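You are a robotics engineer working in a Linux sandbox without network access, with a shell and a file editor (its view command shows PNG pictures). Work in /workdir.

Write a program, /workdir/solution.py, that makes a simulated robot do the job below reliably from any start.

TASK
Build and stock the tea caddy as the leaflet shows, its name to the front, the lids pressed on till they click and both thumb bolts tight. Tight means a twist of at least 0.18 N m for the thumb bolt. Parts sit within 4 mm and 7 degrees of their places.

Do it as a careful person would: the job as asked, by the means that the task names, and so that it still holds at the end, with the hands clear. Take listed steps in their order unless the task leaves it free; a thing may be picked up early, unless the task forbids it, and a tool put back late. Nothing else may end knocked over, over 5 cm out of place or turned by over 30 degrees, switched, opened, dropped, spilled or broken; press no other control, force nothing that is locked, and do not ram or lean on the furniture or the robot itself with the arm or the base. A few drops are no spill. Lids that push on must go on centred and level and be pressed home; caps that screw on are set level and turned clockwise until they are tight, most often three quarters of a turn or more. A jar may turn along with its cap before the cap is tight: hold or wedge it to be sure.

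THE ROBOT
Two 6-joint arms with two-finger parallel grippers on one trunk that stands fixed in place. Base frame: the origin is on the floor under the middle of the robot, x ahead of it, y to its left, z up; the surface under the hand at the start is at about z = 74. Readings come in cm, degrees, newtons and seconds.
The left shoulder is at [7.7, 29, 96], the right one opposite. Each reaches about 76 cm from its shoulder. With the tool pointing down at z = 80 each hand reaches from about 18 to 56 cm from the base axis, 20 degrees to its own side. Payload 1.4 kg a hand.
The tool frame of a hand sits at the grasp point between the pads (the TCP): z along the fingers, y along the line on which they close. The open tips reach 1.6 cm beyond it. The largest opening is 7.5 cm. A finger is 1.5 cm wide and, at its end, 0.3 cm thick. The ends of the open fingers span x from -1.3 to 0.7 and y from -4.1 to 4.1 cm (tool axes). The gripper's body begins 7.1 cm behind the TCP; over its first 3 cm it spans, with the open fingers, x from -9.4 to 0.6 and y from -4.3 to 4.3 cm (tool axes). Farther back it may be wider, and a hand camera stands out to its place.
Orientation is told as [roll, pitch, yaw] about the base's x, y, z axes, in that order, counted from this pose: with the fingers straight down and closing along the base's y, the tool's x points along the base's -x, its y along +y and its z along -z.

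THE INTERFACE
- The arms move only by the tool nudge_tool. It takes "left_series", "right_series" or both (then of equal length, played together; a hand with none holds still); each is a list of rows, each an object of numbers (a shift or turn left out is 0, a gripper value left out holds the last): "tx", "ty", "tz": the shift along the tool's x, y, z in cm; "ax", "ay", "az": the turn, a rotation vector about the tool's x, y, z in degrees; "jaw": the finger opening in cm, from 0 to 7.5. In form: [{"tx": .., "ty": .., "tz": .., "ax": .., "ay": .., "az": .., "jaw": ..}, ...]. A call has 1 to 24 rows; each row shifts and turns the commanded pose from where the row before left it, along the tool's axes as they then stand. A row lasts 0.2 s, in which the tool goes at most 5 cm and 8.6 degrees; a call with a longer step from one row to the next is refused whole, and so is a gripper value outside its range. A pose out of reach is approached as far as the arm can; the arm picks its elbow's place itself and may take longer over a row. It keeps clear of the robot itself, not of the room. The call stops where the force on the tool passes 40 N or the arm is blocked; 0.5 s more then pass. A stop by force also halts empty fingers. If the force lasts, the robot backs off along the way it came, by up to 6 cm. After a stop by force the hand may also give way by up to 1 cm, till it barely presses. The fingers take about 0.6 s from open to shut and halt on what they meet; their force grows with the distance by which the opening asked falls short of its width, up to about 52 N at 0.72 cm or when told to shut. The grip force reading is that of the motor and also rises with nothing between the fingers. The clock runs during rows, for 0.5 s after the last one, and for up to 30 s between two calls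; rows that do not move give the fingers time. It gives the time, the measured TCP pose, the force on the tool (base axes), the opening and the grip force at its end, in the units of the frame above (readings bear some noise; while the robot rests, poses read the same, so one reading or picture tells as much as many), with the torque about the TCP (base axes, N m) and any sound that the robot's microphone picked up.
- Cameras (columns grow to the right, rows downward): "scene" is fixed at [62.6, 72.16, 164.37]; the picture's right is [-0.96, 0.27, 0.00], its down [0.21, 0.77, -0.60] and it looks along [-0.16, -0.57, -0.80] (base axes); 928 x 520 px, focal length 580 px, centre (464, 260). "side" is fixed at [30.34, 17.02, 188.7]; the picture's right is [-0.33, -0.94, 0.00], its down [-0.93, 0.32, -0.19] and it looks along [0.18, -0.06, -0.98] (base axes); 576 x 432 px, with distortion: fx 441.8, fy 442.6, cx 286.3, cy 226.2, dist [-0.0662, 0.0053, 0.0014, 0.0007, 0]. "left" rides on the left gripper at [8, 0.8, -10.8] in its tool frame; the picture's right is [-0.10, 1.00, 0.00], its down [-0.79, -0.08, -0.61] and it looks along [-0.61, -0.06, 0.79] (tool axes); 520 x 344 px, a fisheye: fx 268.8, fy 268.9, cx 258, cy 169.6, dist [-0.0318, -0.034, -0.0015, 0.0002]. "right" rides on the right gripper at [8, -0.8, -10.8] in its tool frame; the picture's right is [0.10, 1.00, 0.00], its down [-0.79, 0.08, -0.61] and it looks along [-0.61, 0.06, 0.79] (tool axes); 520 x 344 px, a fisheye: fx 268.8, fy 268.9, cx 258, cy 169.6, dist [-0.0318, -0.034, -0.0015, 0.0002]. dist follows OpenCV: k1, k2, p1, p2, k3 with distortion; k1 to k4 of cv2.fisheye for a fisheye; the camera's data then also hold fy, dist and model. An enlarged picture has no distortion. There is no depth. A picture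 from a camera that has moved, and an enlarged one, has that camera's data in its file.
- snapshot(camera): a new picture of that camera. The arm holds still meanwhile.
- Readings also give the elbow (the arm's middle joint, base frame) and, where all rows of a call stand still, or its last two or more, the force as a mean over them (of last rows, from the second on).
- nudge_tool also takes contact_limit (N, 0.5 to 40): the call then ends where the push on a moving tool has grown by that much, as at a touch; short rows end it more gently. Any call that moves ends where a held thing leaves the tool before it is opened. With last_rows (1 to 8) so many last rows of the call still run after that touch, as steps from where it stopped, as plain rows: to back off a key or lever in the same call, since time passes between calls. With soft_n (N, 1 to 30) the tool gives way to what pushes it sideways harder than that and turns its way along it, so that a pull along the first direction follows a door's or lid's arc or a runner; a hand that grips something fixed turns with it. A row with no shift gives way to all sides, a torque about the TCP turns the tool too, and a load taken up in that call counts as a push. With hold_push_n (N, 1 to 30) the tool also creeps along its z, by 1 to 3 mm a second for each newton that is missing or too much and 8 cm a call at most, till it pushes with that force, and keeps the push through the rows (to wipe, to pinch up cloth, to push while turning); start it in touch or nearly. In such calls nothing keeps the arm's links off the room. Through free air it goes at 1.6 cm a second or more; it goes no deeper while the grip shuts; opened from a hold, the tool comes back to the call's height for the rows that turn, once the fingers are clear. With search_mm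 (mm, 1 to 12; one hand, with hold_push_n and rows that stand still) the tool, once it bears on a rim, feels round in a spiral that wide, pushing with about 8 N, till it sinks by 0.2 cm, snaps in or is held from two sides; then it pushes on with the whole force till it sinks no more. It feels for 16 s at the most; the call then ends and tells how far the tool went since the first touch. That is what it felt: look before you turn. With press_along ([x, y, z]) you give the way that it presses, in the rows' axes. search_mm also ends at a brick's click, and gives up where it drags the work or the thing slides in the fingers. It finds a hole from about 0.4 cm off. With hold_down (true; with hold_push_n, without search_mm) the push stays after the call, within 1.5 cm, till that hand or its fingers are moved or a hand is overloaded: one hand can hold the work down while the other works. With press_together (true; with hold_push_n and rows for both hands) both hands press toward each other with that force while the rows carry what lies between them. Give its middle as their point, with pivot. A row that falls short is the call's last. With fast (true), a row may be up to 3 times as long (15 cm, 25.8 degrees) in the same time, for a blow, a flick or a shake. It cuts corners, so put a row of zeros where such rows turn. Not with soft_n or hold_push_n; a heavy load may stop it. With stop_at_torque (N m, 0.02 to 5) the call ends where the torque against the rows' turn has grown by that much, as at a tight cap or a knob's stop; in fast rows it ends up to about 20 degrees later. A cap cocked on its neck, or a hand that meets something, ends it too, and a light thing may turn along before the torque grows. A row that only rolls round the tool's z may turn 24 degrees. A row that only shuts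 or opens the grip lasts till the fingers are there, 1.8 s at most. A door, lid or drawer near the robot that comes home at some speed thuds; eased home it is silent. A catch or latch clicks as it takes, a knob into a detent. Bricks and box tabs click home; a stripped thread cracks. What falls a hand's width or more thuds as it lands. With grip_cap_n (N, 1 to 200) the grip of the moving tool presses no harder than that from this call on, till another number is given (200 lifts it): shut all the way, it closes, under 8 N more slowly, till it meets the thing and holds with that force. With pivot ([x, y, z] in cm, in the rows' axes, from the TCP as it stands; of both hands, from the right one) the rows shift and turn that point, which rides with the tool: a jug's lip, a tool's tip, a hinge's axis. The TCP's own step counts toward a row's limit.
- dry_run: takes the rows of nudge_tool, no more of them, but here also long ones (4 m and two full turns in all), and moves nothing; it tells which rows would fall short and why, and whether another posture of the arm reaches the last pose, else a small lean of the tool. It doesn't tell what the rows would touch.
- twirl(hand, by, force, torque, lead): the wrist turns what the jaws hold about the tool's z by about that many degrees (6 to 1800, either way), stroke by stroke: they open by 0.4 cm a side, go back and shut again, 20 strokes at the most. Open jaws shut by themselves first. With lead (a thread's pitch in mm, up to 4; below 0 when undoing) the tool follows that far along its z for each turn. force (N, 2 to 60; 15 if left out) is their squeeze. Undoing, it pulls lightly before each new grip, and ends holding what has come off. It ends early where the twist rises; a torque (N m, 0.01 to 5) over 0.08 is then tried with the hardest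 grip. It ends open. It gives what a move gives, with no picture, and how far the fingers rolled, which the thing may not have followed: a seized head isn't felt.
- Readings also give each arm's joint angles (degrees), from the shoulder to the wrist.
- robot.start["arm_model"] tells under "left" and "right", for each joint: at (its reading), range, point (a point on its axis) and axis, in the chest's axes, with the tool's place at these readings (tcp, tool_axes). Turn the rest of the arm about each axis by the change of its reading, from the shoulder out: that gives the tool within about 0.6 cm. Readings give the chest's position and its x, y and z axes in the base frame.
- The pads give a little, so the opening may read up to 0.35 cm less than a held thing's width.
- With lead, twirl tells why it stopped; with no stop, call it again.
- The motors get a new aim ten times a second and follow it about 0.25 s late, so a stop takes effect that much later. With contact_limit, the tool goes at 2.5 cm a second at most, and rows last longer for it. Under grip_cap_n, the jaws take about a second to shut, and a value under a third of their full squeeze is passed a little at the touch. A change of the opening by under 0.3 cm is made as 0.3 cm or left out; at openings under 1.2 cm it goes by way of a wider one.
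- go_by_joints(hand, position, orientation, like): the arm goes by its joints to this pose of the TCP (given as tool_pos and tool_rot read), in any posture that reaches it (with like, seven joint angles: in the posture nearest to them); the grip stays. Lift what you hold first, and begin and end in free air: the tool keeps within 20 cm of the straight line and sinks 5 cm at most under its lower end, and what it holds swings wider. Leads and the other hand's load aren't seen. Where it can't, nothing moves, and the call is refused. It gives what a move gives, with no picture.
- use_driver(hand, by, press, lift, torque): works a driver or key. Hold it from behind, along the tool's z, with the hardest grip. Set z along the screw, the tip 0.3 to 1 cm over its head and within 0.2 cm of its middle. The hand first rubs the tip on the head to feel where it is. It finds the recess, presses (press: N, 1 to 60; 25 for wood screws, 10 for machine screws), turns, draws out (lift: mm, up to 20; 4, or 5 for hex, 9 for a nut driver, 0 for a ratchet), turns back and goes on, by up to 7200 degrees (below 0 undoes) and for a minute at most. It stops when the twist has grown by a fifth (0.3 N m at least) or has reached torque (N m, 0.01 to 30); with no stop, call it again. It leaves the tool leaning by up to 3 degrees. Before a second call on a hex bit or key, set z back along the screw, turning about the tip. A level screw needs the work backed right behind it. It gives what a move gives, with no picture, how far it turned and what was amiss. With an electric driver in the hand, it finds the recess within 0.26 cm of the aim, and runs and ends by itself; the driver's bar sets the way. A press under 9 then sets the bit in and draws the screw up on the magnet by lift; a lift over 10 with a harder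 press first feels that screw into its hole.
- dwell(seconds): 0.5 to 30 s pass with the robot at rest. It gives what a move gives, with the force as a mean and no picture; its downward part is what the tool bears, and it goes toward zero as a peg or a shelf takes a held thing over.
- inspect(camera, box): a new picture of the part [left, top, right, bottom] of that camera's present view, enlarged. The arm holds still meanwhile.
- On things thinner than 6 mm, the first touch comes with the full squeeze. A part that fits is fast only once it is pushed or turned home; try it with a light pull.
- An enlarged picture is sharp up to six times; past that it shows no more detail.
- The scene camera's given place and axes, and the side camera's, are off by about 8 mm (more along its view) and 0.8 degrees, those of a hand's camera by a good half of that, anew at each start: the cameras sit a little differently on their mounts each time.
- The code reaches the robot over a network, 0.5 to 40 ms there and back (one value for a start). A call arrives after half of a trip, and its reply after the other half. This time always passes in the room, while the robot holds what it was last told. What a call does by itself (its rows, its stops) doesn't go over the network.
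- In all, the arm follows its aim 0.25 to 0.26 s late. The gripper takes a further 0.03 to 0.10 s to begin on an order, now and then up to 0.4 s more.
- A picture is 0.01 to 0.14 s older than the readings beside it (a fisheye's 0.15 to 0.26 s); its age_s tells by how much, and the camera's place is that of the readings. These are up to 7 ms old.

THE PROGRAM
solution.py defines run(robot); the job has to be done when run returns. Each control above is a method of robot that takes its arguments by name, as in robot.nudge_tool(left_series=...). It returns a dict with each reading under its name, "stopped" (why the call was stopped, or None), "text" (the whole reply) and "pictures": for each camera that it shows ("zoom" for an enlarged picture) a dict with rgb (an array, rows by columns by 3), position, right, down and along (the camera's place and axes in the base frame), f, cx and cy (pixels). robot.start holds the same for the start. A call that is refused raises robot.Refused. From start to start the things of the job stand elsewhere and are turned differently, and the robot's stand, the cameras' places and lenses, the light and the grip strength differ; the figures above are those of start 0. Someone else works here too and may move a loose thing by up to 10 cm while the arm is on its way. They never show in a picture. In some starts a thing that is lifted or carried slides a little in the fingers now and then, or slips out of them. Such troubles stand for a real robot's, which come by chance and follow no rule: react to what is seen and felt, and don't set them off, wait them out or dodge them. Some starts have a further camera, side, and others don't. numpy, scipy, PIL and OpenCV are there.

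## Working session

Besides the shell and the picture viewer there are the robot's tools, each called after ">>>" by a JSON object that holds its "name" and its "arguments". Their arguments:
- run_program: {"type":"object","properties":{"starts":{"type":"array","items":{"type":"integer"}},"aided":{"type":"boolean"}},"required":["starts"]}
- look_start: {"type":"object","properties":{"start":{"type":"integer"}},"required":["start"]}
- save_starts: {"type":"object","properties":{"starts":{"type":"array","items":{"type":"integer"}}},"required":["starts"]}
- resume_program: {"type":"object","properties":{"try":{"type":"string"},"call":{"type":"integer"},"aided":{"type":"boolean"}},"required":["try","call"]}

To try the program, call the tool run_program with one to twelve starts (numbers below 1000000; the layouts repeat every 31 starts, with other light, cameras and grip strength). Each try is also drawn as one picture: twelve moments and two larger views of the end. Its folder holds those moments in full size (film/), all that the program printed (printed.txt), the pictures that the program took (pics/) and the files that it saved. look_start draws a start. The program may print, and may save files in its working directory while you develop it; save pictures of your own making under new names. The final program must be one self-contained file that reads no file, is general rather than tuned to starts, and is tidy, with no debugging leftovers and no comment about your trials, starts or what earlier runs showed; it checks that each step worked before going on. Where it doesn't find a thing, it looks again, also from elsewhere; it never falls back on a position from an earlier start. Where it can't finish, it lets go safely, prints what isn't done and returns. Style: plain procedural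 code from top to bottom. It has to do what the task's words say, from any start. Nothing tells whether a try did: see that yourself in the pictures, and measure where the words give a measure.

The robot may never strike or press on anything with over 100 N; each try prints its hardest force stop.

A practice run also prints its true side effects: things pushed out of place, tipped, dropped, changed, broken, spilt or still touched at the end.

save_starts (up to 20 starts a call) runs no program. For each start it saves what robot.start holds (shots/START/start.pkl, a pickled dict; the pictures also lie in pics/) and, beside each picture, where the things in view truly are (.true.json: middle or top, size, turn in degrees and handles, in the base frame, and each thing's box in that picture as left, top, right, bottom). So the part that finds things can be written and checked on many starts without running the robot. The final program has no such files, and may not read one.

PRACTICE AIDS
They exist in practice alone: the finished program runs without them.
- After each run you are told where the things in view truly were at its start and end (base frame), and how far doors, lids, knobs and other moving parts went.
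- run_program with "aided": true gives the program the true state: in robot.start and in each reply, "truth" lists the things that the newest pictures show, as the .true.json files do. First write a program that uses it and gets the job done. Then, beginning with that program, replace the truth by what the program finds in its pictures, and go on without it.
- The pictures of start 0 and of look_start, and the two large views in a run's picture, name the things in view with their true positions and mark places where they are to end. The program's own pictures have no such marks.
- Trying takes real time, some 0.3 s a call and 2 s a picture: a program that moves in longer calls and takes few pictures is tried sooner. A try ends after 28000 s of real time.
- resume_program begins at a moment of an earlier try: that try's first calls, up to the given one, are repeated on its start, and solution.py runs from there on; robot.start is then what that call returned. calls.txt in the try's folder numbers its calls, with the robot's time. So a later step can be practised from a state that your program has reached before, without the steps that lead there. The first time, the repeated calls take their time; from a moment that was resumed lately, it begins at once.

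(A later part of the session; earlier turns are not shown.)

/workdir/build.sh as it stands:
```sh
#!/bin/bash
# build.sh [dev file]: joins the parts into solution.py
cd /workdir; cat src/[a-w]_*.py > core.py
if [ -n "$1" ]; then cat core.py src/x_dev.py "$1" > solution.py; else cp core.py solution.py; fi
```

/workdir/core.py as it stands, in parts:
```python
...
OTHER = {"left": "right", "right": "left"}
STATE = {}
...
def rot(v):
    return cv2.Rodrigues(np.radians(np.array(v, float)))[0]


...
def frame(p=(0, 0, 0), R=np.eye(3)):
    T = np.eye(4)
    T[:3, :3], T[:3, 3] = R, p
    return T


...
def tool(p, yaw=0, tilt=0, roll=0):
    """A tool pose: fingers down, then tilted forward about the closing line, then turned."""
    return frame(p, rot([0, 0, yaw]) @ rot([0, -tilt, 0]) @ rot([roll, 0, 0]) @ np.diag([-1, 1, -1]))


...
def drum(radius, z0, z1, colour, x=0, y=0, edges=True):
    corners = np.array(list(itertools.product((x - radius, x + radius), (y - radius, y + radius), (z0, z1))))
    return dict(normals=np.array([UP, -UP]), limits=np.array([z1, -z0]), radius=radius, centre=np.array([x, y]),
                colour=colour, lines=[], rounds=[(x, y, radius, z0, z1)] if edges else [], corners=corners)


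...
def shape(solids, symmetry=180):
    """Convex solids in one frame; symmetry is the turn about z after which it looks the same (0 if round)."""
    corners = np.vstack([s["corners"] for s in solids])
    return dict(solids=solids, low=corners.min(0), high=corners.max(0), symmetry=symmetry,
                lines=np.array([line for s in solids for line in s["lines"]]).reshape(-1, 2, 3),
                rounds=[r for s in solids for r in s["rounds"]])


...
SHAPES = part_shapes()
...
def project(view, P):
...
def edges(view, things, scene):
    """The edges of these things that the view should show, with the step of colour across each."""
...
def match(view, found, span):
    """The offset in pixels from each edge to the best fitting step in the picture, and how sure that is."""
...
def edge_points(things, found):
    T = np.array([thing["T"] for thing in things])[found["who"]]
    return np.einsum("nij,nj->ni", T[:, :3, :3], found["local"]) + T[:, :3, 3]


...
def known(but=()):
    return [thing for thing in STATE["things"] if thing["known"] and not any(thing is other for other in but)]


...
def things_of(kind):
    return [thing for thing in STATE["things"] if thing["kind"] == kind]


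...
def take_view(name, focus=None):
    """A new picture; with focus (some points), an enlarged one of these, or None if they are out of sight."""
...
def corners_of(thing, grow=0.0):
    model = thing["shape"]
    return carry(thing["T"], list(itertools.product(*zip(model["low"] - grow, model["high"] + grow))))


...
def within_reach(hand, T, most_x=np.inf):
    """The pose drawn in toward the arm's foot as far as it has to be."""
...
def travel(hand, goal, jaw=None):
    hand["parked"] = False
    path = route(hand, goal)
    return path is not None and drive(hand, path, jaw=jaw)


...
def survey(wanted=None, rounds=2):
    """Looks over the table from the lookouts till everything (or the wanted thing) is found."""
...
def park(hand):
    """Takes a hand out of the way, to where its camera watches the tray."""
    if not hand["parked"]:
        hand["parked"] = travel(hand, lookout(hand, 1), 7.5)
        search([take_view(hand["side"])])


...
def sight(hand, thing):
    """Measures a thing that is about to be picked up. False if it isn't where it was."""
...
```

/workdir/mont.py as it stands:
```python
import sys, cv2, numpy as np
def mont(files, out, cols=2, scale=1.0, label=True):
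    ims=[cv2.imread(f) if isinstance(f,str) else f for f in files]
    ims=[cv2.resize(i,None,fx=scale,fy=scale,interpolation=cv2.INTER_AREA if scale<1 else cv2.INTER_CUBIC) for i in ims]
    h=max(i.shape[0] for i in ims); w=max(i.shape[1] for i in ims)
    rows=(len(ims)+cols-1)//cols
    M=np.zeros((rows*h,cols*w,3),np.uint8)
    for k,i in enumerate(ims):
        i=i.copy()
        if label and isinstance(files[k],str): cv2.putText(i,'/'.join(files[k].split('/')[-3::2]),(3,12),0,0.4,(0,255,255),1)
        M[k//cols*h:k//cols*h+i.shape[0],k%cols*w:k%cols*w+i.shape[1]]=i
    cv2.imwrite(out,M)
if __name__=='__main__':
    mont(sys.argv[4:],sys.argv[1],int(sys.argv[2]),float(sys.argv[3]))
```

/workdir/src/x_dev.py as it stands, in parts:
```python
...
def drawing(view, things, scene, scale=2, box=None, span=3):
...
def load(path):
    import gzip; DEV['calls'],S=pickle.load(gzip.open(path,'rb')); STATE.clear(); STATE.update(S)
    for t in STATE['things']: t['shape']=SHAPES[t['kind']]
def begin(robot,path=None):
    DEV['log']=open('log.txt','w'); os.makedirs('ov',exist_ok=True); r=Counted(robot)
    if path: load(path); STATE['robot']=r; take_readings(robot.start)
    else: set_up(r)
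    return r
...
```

```bash
cd /workdir; ls pics tmp | head -80; ls runs/002_start0/pics runs/003_start3/pics runs/004_start1/pics | head -120
```

```text
pics:

tmp:
D.pkl
S0.pkl
S1.pkl
S10.pkl
S13.pkl
S14.pkl
S18.pkl
S2.pkl
S3.pkl
S4.pkl
S5.pkl
S6.pkl
S8.pkl
a.png
b.png
o1
o2
views.pkl
views2.pkl
runs/002_start0/pics:
000_left.json
000_left.png
000_right.json
000_right.png
000_scene.json
000_scene.png
000_side.json
000_side.png
001_zoom.json
001_zoom.png
002_zoom.json
002_zoom.png
003_zoom.json
003_zoom.png
004_zoom.json
004_zoom.png
005_zoom.json
005_zoom.png
006_zoom.json
006_zoom.png
007_zoom.json
007_zoom.png
008_zoom.json
008_zoom.png
009_zoom.json
009_zoom.png
010_zoom.json
010_zoom.png

runs/003_start3/pics:
000_left.json
000_left.png
000_right.json
000_right.png
000_scene.json
000_scene.png
000_side.json
000_side.png

runs/004_start1/pics:
000_left.json
000_left.png
000_right.json
000_right.png
000_scene.json
000_scene.png
000_side.json
000_side.png
001_zoom.json
001_zoom.png
002_zoom.json
002_zoom.png
```

```bash
cd /workdir; python3 - <<'E'
from mont import mont
import glob
fs=sorted(glob.glob('runs/004_start*/pics/001_zoom.png'))
print(fs)
import cv2
print([cv2.imread(f).shape for f in fs])
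mont(fs,'tmp/a.png',3,0.7)
fs=sorted(glob.glob('runs/002_start0/pics/*_zoom.png'))
print([cv2.imread(f).shape for f in fs])
mont(fs,'tmp/b.png',4,0.55)
E
```

```text
['runs/004_start1/pics/001_zoom.png', 'runs/004_start10/pics/001_zoom.png', 'runs/004_start13/pics/001_zoom.png', 'runs/004_start14/pics/001_zoom.png', 'runs/004_start3/pics/001_zoom.png', 'runs/004_start8/pics/001_zoom.png']
[(520, 928, 3), (520, 928, 3), (520, 928, 3), (520, 928, 3), (520, 928, 3), (520, 928, 3)]
[(435, 576, 3), (435, 576, 3), (435, 576, 3), (435, 576, 3), (435, 576, 3), (520, 928, 3), (520, 928, 3), (520, 928, 3), (520, 928, 3), (520, 928, 3)]
```

View /workdir/tmp/a.png

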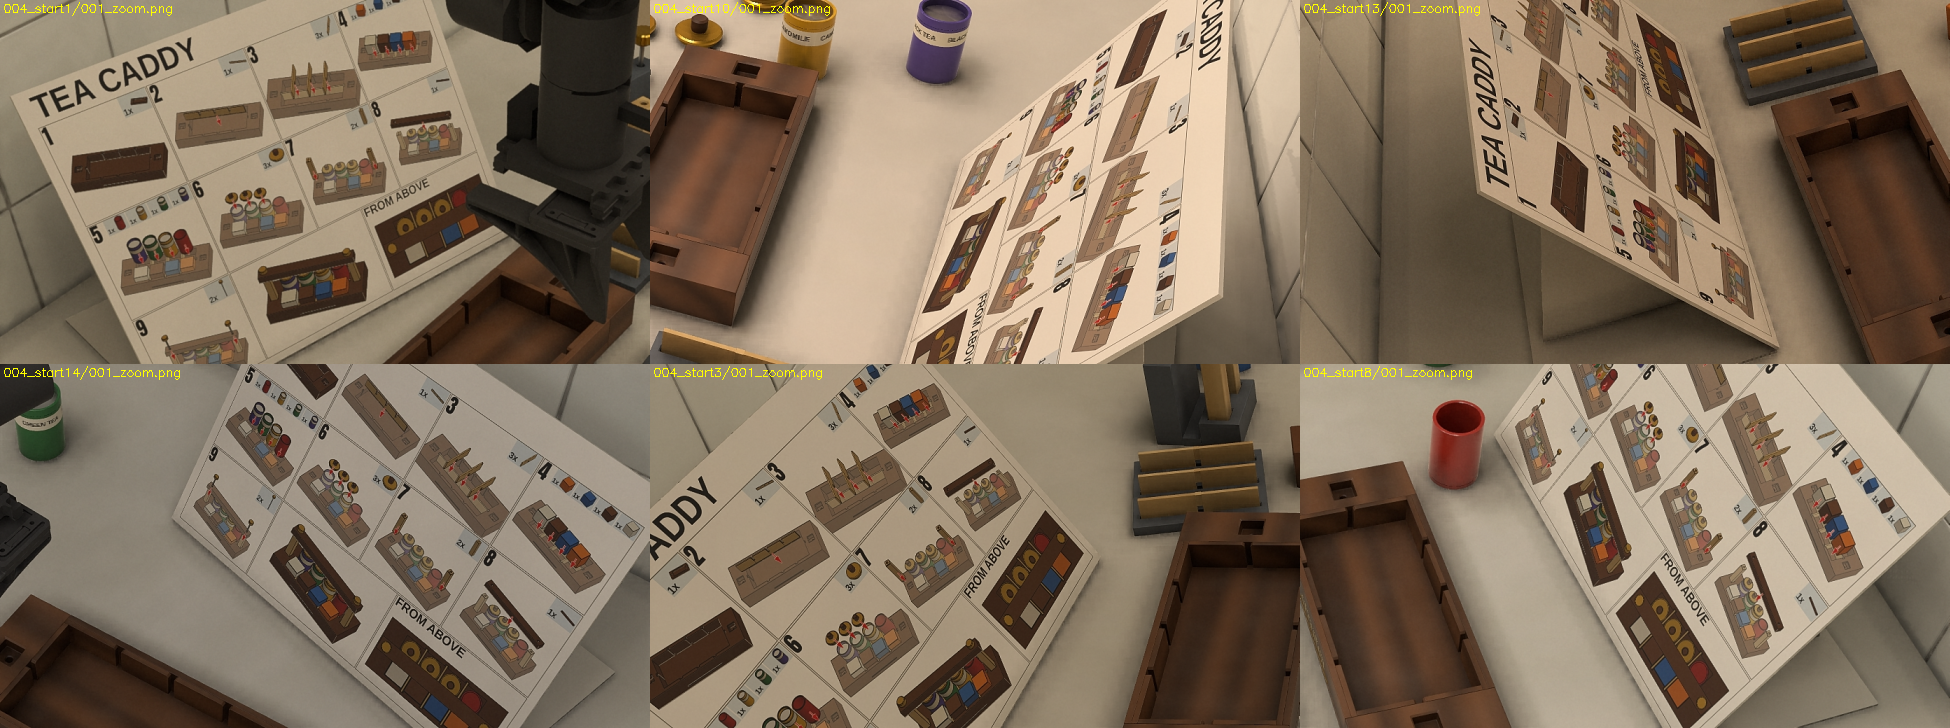

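```bash
cd /workdir; cat > e4.py <<'E'
def run(robot):
    begin(robot); print('survey',survey(),end=' ')
    V=[]
    for kind,side,yaws in (('stand','right',(0,50)),('lid','left',(0,))):
        th=things_of(kind)[0]; h=STATE['hands'][side]; park(STATE['hands'][OTHER[side]])
        for yaw in yaws:
            for z,tilt,back in (((90,25,6),) if kind=='stand' else ((79,15,1.5),(77.5,-12,0))):
                p=th['T'][:3,3]+rot([0,0,yaw])@[-back,0,z-74]
                travel(h,within_reach(h,tool(p,yaw,tilt)),7.5); print(sight(h,th),end=' ')
                for f in ([th] if kind=='lid' else things_of('bolt')+things_of('post')[:1]):
                    v=take_view(side,corners_of(f,1.0))
                    if v: V.append((kind,dict(v,camera=dict(T=v['camera']['T'].copy()),slopes={}),[(t['kind'],t['T'].copy()) for t in known()]))
    pickle.dump(V,open('V.pkl','wb')); print(len(V))
E
./build.sh e4.py
```

```text
(no output)
```

>>> {"name": "run_program", "arguments": {"starts": [1,5]}}

```text
start 1: the program ran to its end; ended at 88 s after 40 calls; force stops 0; side effects: none; picture: runs/016_start1/film.png
truly, at the start (base frame, cm): tea caddy middle [46.4, 20.3, 76.0], turned -91.0 degrees; long divider middle [33.3, 16.8, 75.8], turned -86.0 degrees; short divider middle [48.4, -1.8, 75.8], turned -89.0 degrees; short divider middle [48.4, -6.0, 75.8], turned -89.0 degrees; short divider middle [48.4, -10.2, 75.8], turned -89.0 degrees; sugar carton middle [36.5, -5.5, 76.3], turned -83.0 degrees; coffee carton middle [26.0, -20.6, 76.3], turned 20.0 degrees; creamer carton middle [35.2, -21.2, 76.3], turned -30.0 degrees; cocoa carton middle [34.1, -13.3, 76.3], turned 1.0 degrees; black tea tin middle [60.5, 54.4, 77.7], turned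 46.0 degrees; green tea tin middle [26.0, 59.2, 77.7], turned 39.0 degrees; camomile tin middle [43.8, 43.9, 77.7], turned -174.0 degrees; spoon beaker middle [44.3, 60.3, 77.7], turned 91.0 degrees; handle post middle [51.7, -17.6, 79.2], turned -101.0 degrees; handle post middle [50.6, -23.1, 79.2], turned -101.0 degrees; handle bar middle [25.3, 21.5, 75.0], turned -95.0 degrees
truly, at the end (base frame, cm): tea caddy middle [46.4, 20.3, 76.0], turned -91.0 degrees; long divider middle [33.3, 16.8, 75.8], turned -86.0 degrees; short divider middle [48.4, -1.8, 75.8], turned -89.0 degrees; short divider middle [48.4, -6.0, 75.8], turned -89.0 degrees; short divider middle [48.4, -10.2, 75.8], turned -89.0 degrees; sugar carton middle [36.5, -5.5, 76.3], turned -83.0 degrees; coffee carton middle [26.0, -20.6, 76.3], turned 20.0 degrees; creamer carton middle [35.2, -21.2, 76.3], turned -30.0 degrees; cocoa carton middle [34.1, -13.3, 76.3], turned 1.0 degrees; black tea tin middle [60.5, 54.4, 77.7], turned 46.0 degrees; green tea tin middle [26.0, 59.2, 77.7], turned 39.0 degrees; camomile tin middle [43.8, 43.9, 77.7], turned -174.0 degrees; spoon beaker middle [44.3, 60.3, 77.7], turned 91.0 degrees; handle post middle [51.7, -17.6, 79.2], turned -101.0 degrees; handle post middle [50.6, -23.1, 79.2], turned -101.0 degrees; handle bar middle [25.3, 21.5, 75.0], turned -95.0 degrees
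survey True True True True True 8

start 5: the program ran to its end; ended at 82 s after 42 calls; force stops 0; side effects: none; picture: runs/016_start5/film.png
truly, at the start (base frame, cm): tea caddy middle [44.1, 2.8, 76.0], turned -95.0 degrees; long divider middle [29.3, 5.4, 75.8], turned -86.0 degrees; short divider middle [50.1, -18.8, 75.8], turned -78.0 degrees; short divider middle [50.9, -22.9, 75.8], turned -78.0 degrees; short divider middle [51.8, -27.0, 75.8], turned -78.0 degrees; sugar carton middle [38.7, -42.8, 76.3], turned -36.0 degrees; coffee carton middle [25.0, -36.0, 76.3], turned -139.0 degrees; creamer carton middle [37.1, -33.9, 76.3], turned 174.0 degrees; cocoa carton middle [24.4, -22.2, 76.3], turned -154.0 degrees; black tea tin middle [43.0, 24.7, 77.7], turned -18.0 degrees; green tea tin middle [41.2, 36.0, 77.7], turned 72.0 degrees; camomile tin middle [60.7, 29.0, 77.7], turned 53.0 degrees; spoon beaker middle [48.9, 44.4, 77.7], turned 177.0 degrees; handle post middle [54.7, -34.4, 79.2], turned -96.0 degrees; handle post middle [54.2, -40.0, 79.2], turned -96.0 degrees; handle bar middle [22.7, 3.7, 75.0], turned -89.0 degrees
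truly, at the end (base frame, cm): tea caddy middle [44.1, 2.8, 76.0], turned -95.0 degrees; long divider middle [29.3, 5.4, 75.8], turned -86.0 degrees; short divider middle [50.1, -18.8, 75.8], turned -78.0 degrees; short divider middle [50.9, -22.9, 75.8], turned -78.0 degrees; short divider middle [51.8, -27.0, 75.8], turned -78.0 degrees; sugar carton middle [38.7, -42.8, 76.3], turned -36.0 degrees; coffee carton middle [25.0, -36.0, 76.3], turned -139.0 degrees; creamer carton middle [37.1, -33.9, 76.3], turned 174.0 degrees; cocoa carton middle [24.4, -22.2, 76.3], turned -154.0 degrees; black tea tin middle [43.0, 24.7, 77.7], turned -18.0 degrees; green tea tin middle [41.2, 36.0, 77.7], turned 72.0 degrees; camomile tin middle [60.7, 29.0, 77.7], turned 53.0 degrees; spoon beaker middle [48.9, 44.4, 77.7], turned 177.0 degrees; handle post middle [54.7, -34.4, 79.2], turned -96.0 degrees; handle post middle [54.2, -40.0, 79.2], turned -96.0 degrees; handle bar middle [22.7, 3.7, 75.0], turned -89.0 degrees
survey True True True False True 8
```

```bash
cd /workdir; cat > t22.py <<'E'
exec(open('core.py').read()+open('src/x_dev.py').read())
from mont import mont
V=pickle.load(open('runs/016_start1/V.pkl','rb'))
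ims=[]
for kind,v,L in V:
    th=[dict(kind=k,T=T,shape=SHAPES[k]) for k,T in L]
    ims.append(drawing(v,th,th,1))
    print(ims[-1].shape)
mont(ims,'tmp/a.png',4,1.0)
E
python3 t22.py; cat runs/016_start5/log.txt | tail -20
```

```text
(520, 520, 3)
(520, 520, 3)
(520, 520, 3)
(520, 520, 3)
(520, 520, 3)
(520, 520, 3)
(520, 520, 3)
(520, 520, 3)
8/33   drive r 19  True dq [ 17.23   5.52   3.38  -3.26 -25.23 -46.06] eq [-0.27  0.84 -0.21  0.2   0.14 -0.15] e [ 0.04 -0.18 -0.25] F [-1.  0. -1.] o 7.5
12/33   find camomile True [59.94 29.92] [59.92 29.94]
13/39   drive l 15  True dq [ 51.09  22.14 -15.66  -2.57  33.01  82.53] eq [ 0.13 -0.26  0.17 -0.14  0.1  -0.39] e [-0.   -0.02  0.04] F [-2.  1. -1.] o 7.5
14/43   drive r 15  True dq [ 48.59  23.03 -16.46  -2.42  31.62  80.49] eq [ 0.31 -0.05 -0.07 -0.07  0.08  0.28] e [-0.01  0.16  0.06] F [-2. -2. -1.] o 7.5
17/47   drive l 15  True dq [-50.95 -23.19  15.47   3.41 -33.26 -82.93] eq [ 0.29 -0.32  0.36 -0.23  0.43  0.45] e [-0.09 -0.06 -0.06] F [-2. -1. -2.] o 7.5
19/52   drive r 17  True dq [-35.14  11.6    3.56 -34.42  -5.16 -19.22] eq [-0.04  0.24 -0.39  0.56 -0.1  -0.12] e [-0.05 -0.05 -0.04] F [0. 0. 2.] o 7.5
20/52 look#1 stand ri0.87/209 d [ 0.01 -0.05  0.    0.    0.    0.21] at [ -39.06  -13.96   -0.      0.      0.   -179.96] 
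24/57   drive r 16  True dq [ -7.88  15.08 -25.4   24.33 -19.   -56.23] eq [ 0.09 -0.26  0.34 -0.37 -0.07 -0.06] e [0.12 0.06 0.05] F [-2.  2. -1.] o 7.5
25/57 look#2 stand ri0.75/194 d [ 0.02  0.09  0.    0.    0.   -0.51] at [-39.07 -14.06  -0.     0.     0.   179.54] 
29/61   drive r 15  True dq [ -7.55 -49.81  38.14  12.56  -8.74  -6.58] eq [ 0.11 -0.4   0.16 -0.39 -0.1   0.42] e [0.   0.08 0.12] F [ 1. -0. -0.] o 7.5
31/66   drive l 17  True dq [ 20.62   5.96  51.81 -63.03  30.39  68.14] eq [ 0.36 -0.15 -0.27  0.64 -0.12  0.32] e [-0.04 -0.16  0.11] F [0. 0. 1.] o 7.5
32/66   register ['left'] False 0.41 of 278
32/66 look#3 lid le0.05/53 d [0.23 0.02 0.   0.   0.   0.  ] at [ 26.56  20.61   0.     0.     0.   -85.21] 
32/66   find lid False [24.89 31.66] 
33/71   drive l 17  True dq [-36.19  -9.42 -55.2   65.58  -4.77 -20.69] eq [-0.64  0.16 -0.15  0.35 -0.59 -0.75] e [-0.12  0.05  0.01] F [ 0. -2. -1.] o 7.5
34/75   drive r 19  True dq [-13.74  -3.41  -3.51   3.2   26.62  48.72] eq [-0.09  0.35  0.42 -0.15 -0.11 -0.32] e [ 0.   -0.02 -0.33] F [-1.  1. -0.] o 7.5
38/75   find camomile True [59.98 29.91] [59.95 29.93]
38/75   find lid True [24.91 31.65] [24.93 31.66]
40/81   drive l 17  True dq [ 37.91  40.61  28.14 -43.28   7.16  22.5 ] eq [-0.24  0.25 -0.27 -0.23  0.06  0.16] e [ 0.18  0.13 -0.1 ] F [0. 0. 2.] o 7.5
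41/81 look#4 lid le0.92/71 d [-0.01 -0.09  0.    0.    0.    0.  ] at [ 26.45  20.78   0.     0.     0.   -85.21] 
```

View /workdir/tmp/a.png

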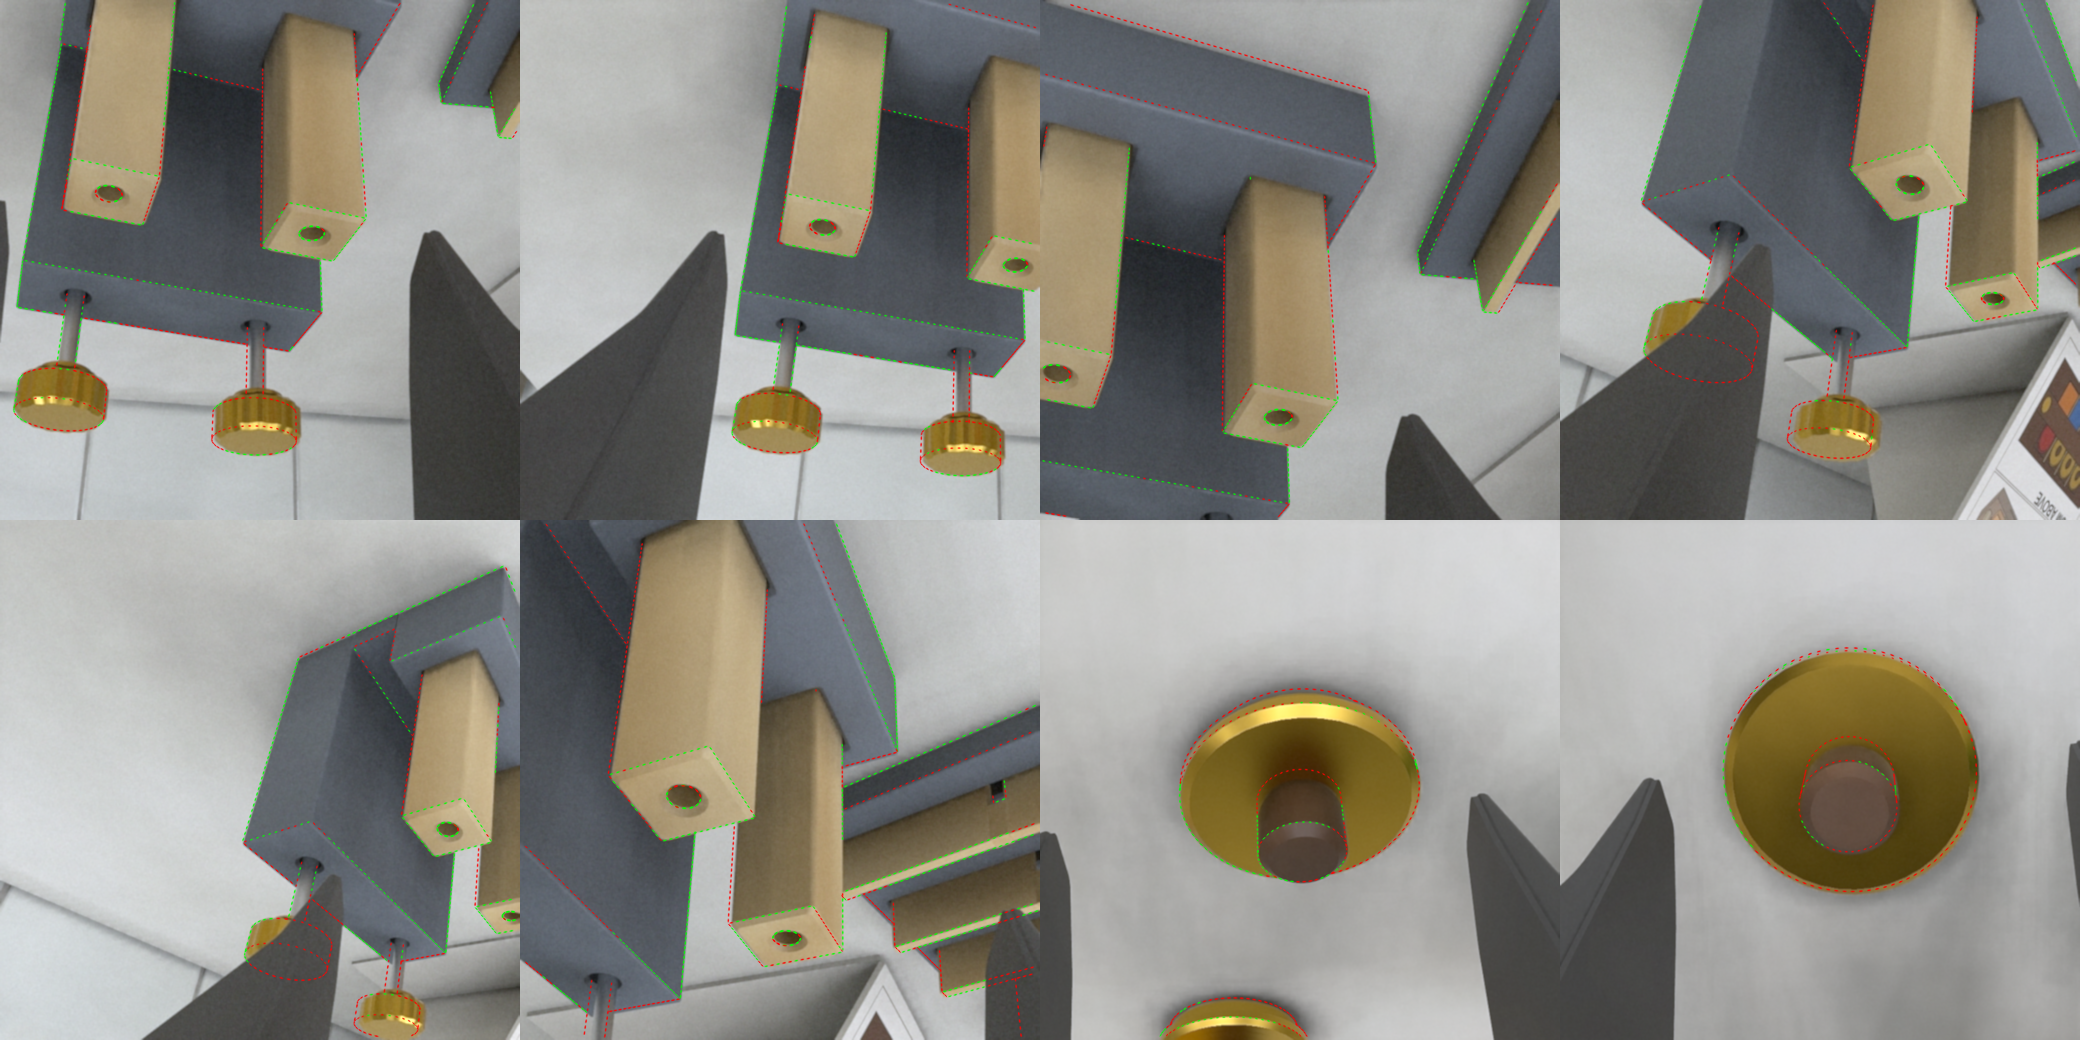

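```bash
cd /workdir; cat > t22.py <<'E'
exec(open('core.py').read()+open('src/x_dev.py').read())
from mont import mont
V=pickle.load(open('runs/016_start1/V.pkl','rb'))
V5=pickle.load(open('runs/016_start5/V.pkl','rb'))
ims=[]
def crop(v,L,kind,i,dz,size=420,scale=3):
    th=[dict(kind=k,T=T,shape=SHAPES[k]) for k,T in L]
    t=[t for t in th if t['kind']==kind][i]
    return drawing(v,th,th,scale,(t['T'][:3,3]+[0,0,dz],size))
ims=[crop(*V[0][1:],'bolt',0,12),crop(*V[0][1:],'bolt',1,12),crop(*V[3][1:],'bolt',1,12),crop(*V5[0][1:],'bolt',0,12),crop(*V5[0][1:],'bolt',1,12),crop(*V5[3][1:],'bolt',1,12)]
mont(ims,'tmp/a.png',3,1.0)
E
python3 t22.py
```

```text
(no output)
```

View /workdir/tmp/a.png

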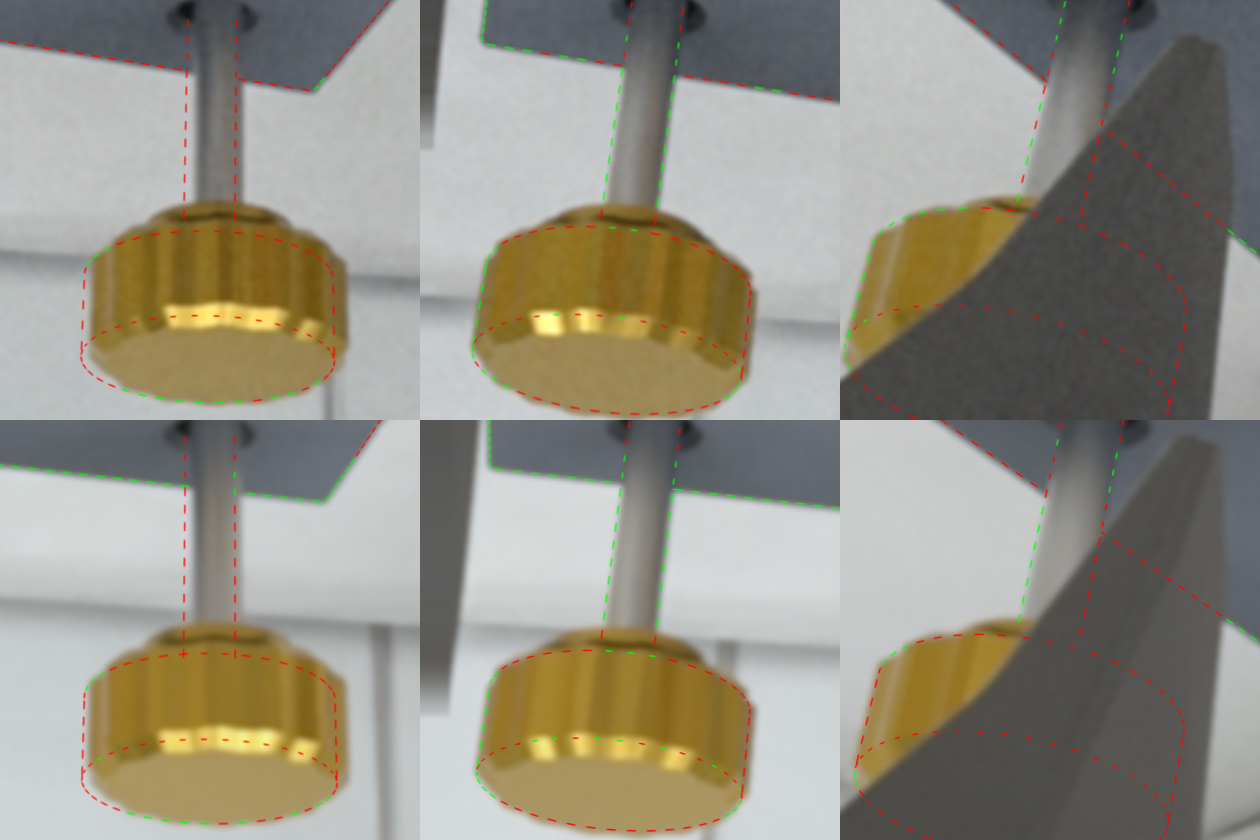

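View /workdir/runs/016_start5/ov/003_0.jpg

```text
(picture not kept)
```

```bash
cd /workdir; cat > t23.py <<'E'
exec(open('core.py').read()+open('src/x_dev.py').read())
from mont import mont
from scipy.optimize import least_squares
V=pickle.load(open('runs/016_start1/V.pkl','rb'))[6:]+pickle.load(open('runs/016_start5/V.pkl','rb'))[7:]
def model(p): return shape([drum(p[0],p[1],p[2],'gold'),drum(p[3],p[2],p[4],'knob'),drum(2.1,0,p[1],'gold',edges=False),drum(p[0]-.15,p[2],p[5],'gold',edges=False)],0)
ims=[]
for p in ([2.55,.65,.9,.9,2.4,1.05],[2.55,.75,1.0,.9,2.5,1.15]):
  for kind,v,L in V:
    T=[T for k,T in L if k=='lid'][0]; m=model(p)
    for it in range(4):
        th=[dict(T=T,shape=m)]; e=edges(v,th,th); off,sure=match(v,e,7); P=edge_points(th,e)
        J=np.stack([((project(v,P+.01*a)-e['uv'])*e['normal']).sum(1)*100 for a in np.eye(3)[:2]],1); w=(sure*e['weight']/(1+(off/3)**2))**.5
        d=np.linalg.lstsq(J*w[:,None],off*w,rcond=None)[0]; T=frame((*d,0))@T
    print(p,(T-[T for k,T in L if k=='lid'][0])[:2,3],T[:2,3],np.sqrt((w**2*off**2).sum()/(w**2).sum()))
    th=[dict(T=T,shape=m)]; ims.append(drawing(v,th,th,2,(T[:3,3]+[0,0,1.2],600)))
mont(ims,'tmp/a.png',3,1.0)
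E
python3 t23.py
```

```text
[2.55, 0.65, 0.9, 0.9, 2.4, 1.05] [0.02 0.02] [24.48 49.6 ] 1.1570374328457849
[2.55, 0.65, 0.9, 0.9, 2.4, 1.05] [0.06 0.03] [24.53 49.59] 1.0813802985011889
[2.55, 0.65, 0.9, 0.9, 2.4, 1.05] [0.03 0.01] [24.95 31.58] 0.6958924621899203
[2.55, 0.75, 1.0, 0.9, 2.5, 1.15] [-0.07  0.02] [24.38 49.6 ] 1.159988042747887
[2.55, 0.75, 1.0, 0.9, 2.5, 1.15] [0.03 0.03] [24.5 49.6] 0.7840892431832037
[2.55, 0.75, 1.0, 0.9, 2.5, 1.15] [0.   0.02] [24.92 31.59] 0.9142830149125754
```

View /workdir/tmp/a.png

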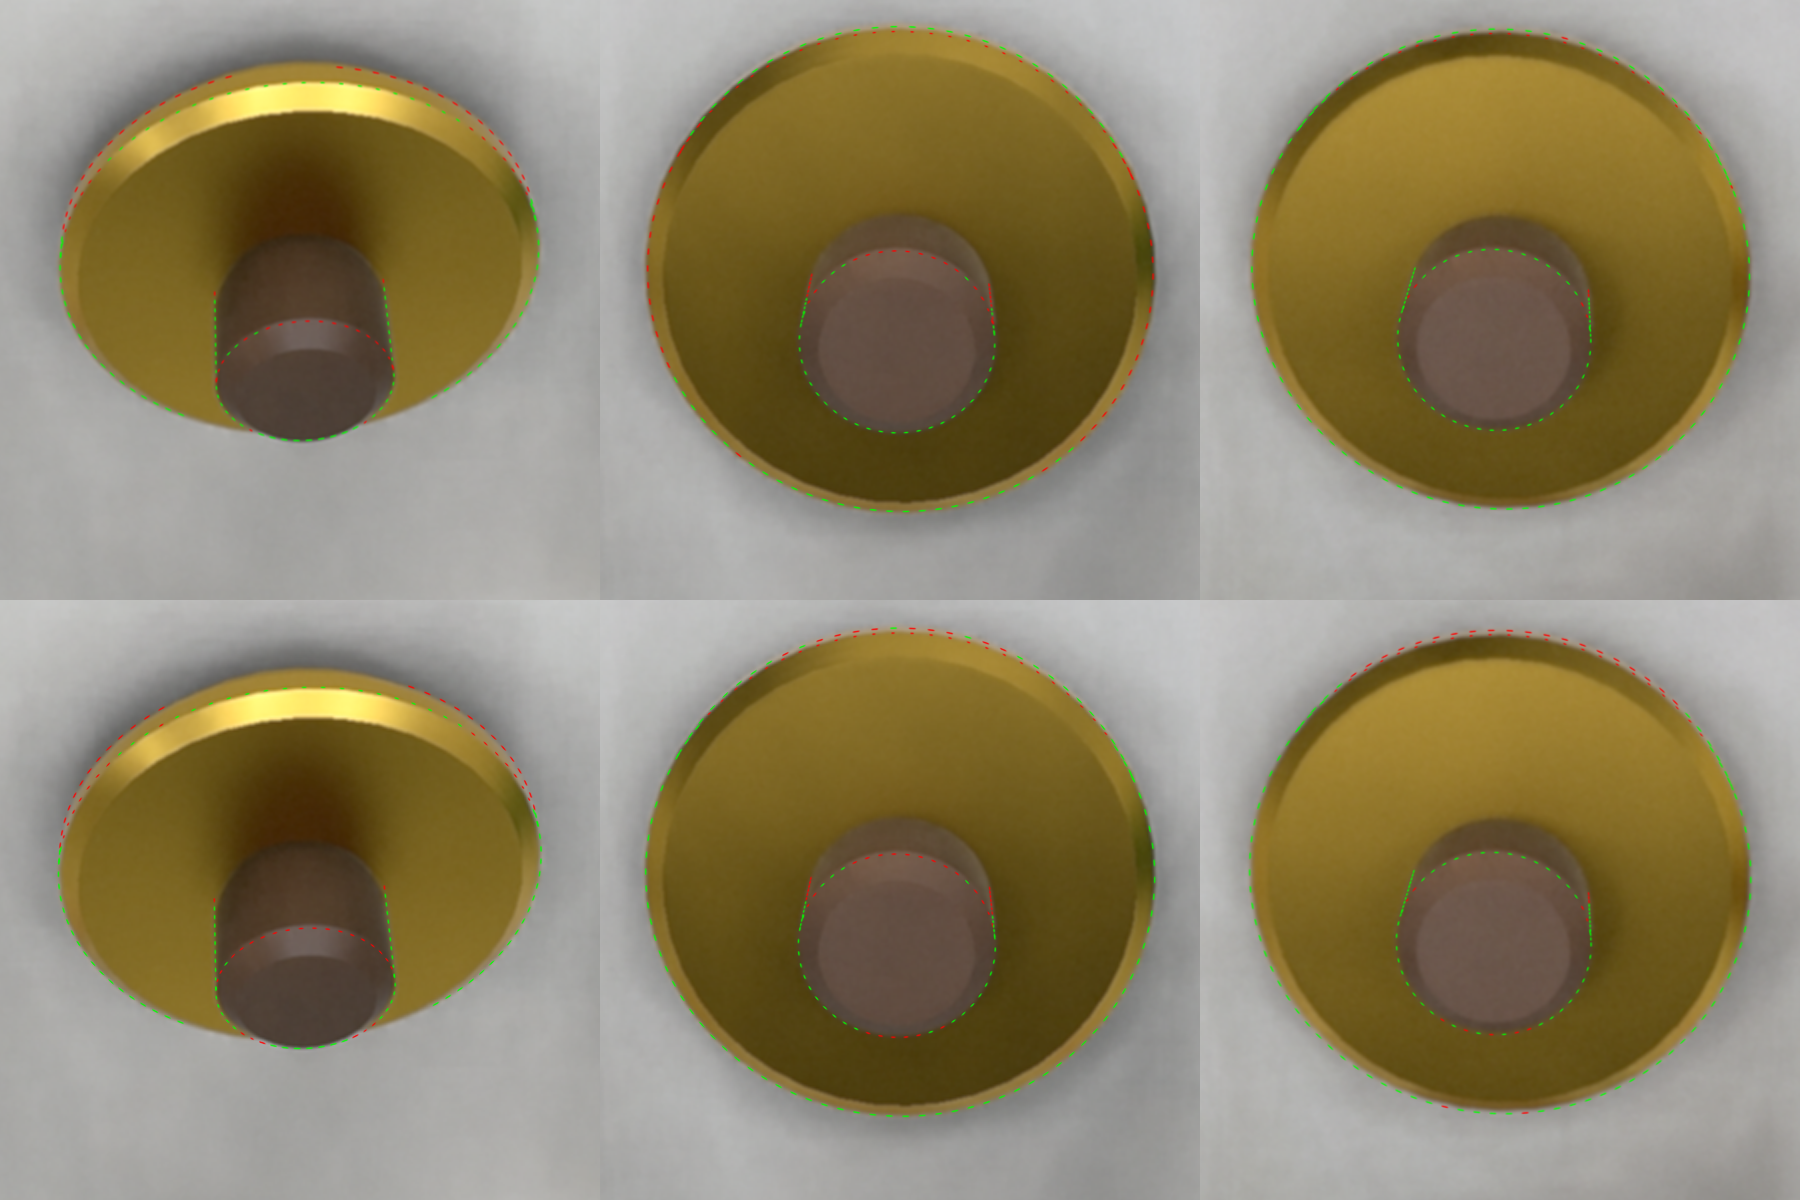

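```bash
cd /workdir; grep -h "TEXT" runs/01[1-4]*/log.txt | sed 's/^[0-9/]* *//' | sed 's/[0-9.]\+/N/g' | sort | uniq -c | sort -rn | head -20 | cut -c1-420; python3 - <<'E'
import json,glob
for s in range(20):
    L={}
    for f in glob.glob(f'shots/{s}/pics/*.true.json'):
        d=json.load(open(f)); d=d['things'] if isinstance(d,dict) else d
        for t in d: L[t['name']]=t
    g=lambda n:(L[n]['centre'][:2],L[n]['yaw']) if n in L else None
    print(s,g('tea caddy'),g('long divider'),g('handle bar'))
E
```

```text
    313 TEXT nudge_tool right joints allow a turn about the tool's z of: [N, -N]
    302 TEXT nudge_tool left joints allow a turn about the tool's z of: [N, -N]
     12 TEXT nudge_tool left hand out of reach, approached as far as the arm can: row N (row N: the arm would meet the robot's body; short by N cm and N degrees)
      2 TEXT nudge_tool heard: snap
      1 TEXT nudge_tool the right tool went since the first touch: [-N, -N, -N] | stopped in row N (right hand): it sank and bears again, or is held from two sides; the commanded pose is now the measured one
0 ([53.0, 10.3], -88.0) ([39.8, 8.0], -91.0) ([32.0, 2.3], -95.0)
1 ([46.4, 20.3], -91.0) ([33.3, 16.8], -86.0) ([25.3, 21.5], -95.0)
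2 ([47.6, -0.2], -95.0) ([34.9, 3.8], -86.0) ([30.2, -32.8], -79.0)
3 ([49.5, -0.4], 84.0) ([36.0, 0.3], -89.0) ([26.4, -2.5], -89.0)
4 ([44.2, 17.1], -90.0) ([31.7, 8.0], -99.0) ([22.4, 5.6], -90.0)
5 ([44.1, 2.8], -95.0) ([29.3, 5.4], -86.0) ([22.7, 3.7], -89.0)
6 ([42.0, 3.3], -90.0) ([29.8, 4.6], -99.0) ([21.5, -7.0], -95.0)
7 ([41.7, 5.5], -88.0) ([30.7, 6.6], -88.0) ([22.1, 10.3], -90.0)
8 ([52.3, 4.5], -90.0) ([40.5, 1.7], -96.0) ([33.4, 3.0], -87.0)
9 ([46.3, 6.6], -95.0) ([29.4, 2.1], -89.0) ([21.7, 6.5], 84.0)
10 ([51.6, 18.3], -92.0) ([39.5, 21.4], -96.0) ([33.2, 21.4], -90.0)
11 ([47.6, 3.3], -93.0) ([35.1, 2.9], -97.0) ([26.5, -0.7], -91.0)
12 ([43.3, 6.0], -89.0) ([29.3, -1.9], -90.0) ([22.3, 2.4], -84.0)
13 ([54.5, 14.0], -86.0) ([41.1, 15.2], -93.0) ([32.4, 20.2], -91.0)
14 ([47.3, 13.1], -85.0) ([33.6, 13.5], -90.0) ([27.9, 10.7], -91.0)
15 ([42.3, -0.5], -90.0) ([31.2, 1.8], -90.0) ([23.4, 2.7], -89.0)
16 ([47.3, -2.1], -89.0) ([36.2, -1.3], -93.0) ([27.4, 3.0], -85.0)
17 ([43.5, 4.2], -91.0) ([30.8, 7.2], -96.0) ([23.7, 1.5], -93.0)
18 ([45.9, 11.2], -88.0) ([34.7, 8.3], -91.0) ([25.6, 9.4], -91.0)
19 ([48.0, 14.2], -87.0) ([36.1, 13.4], -94.0) ([24.8, 0.3], -88.0)
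```

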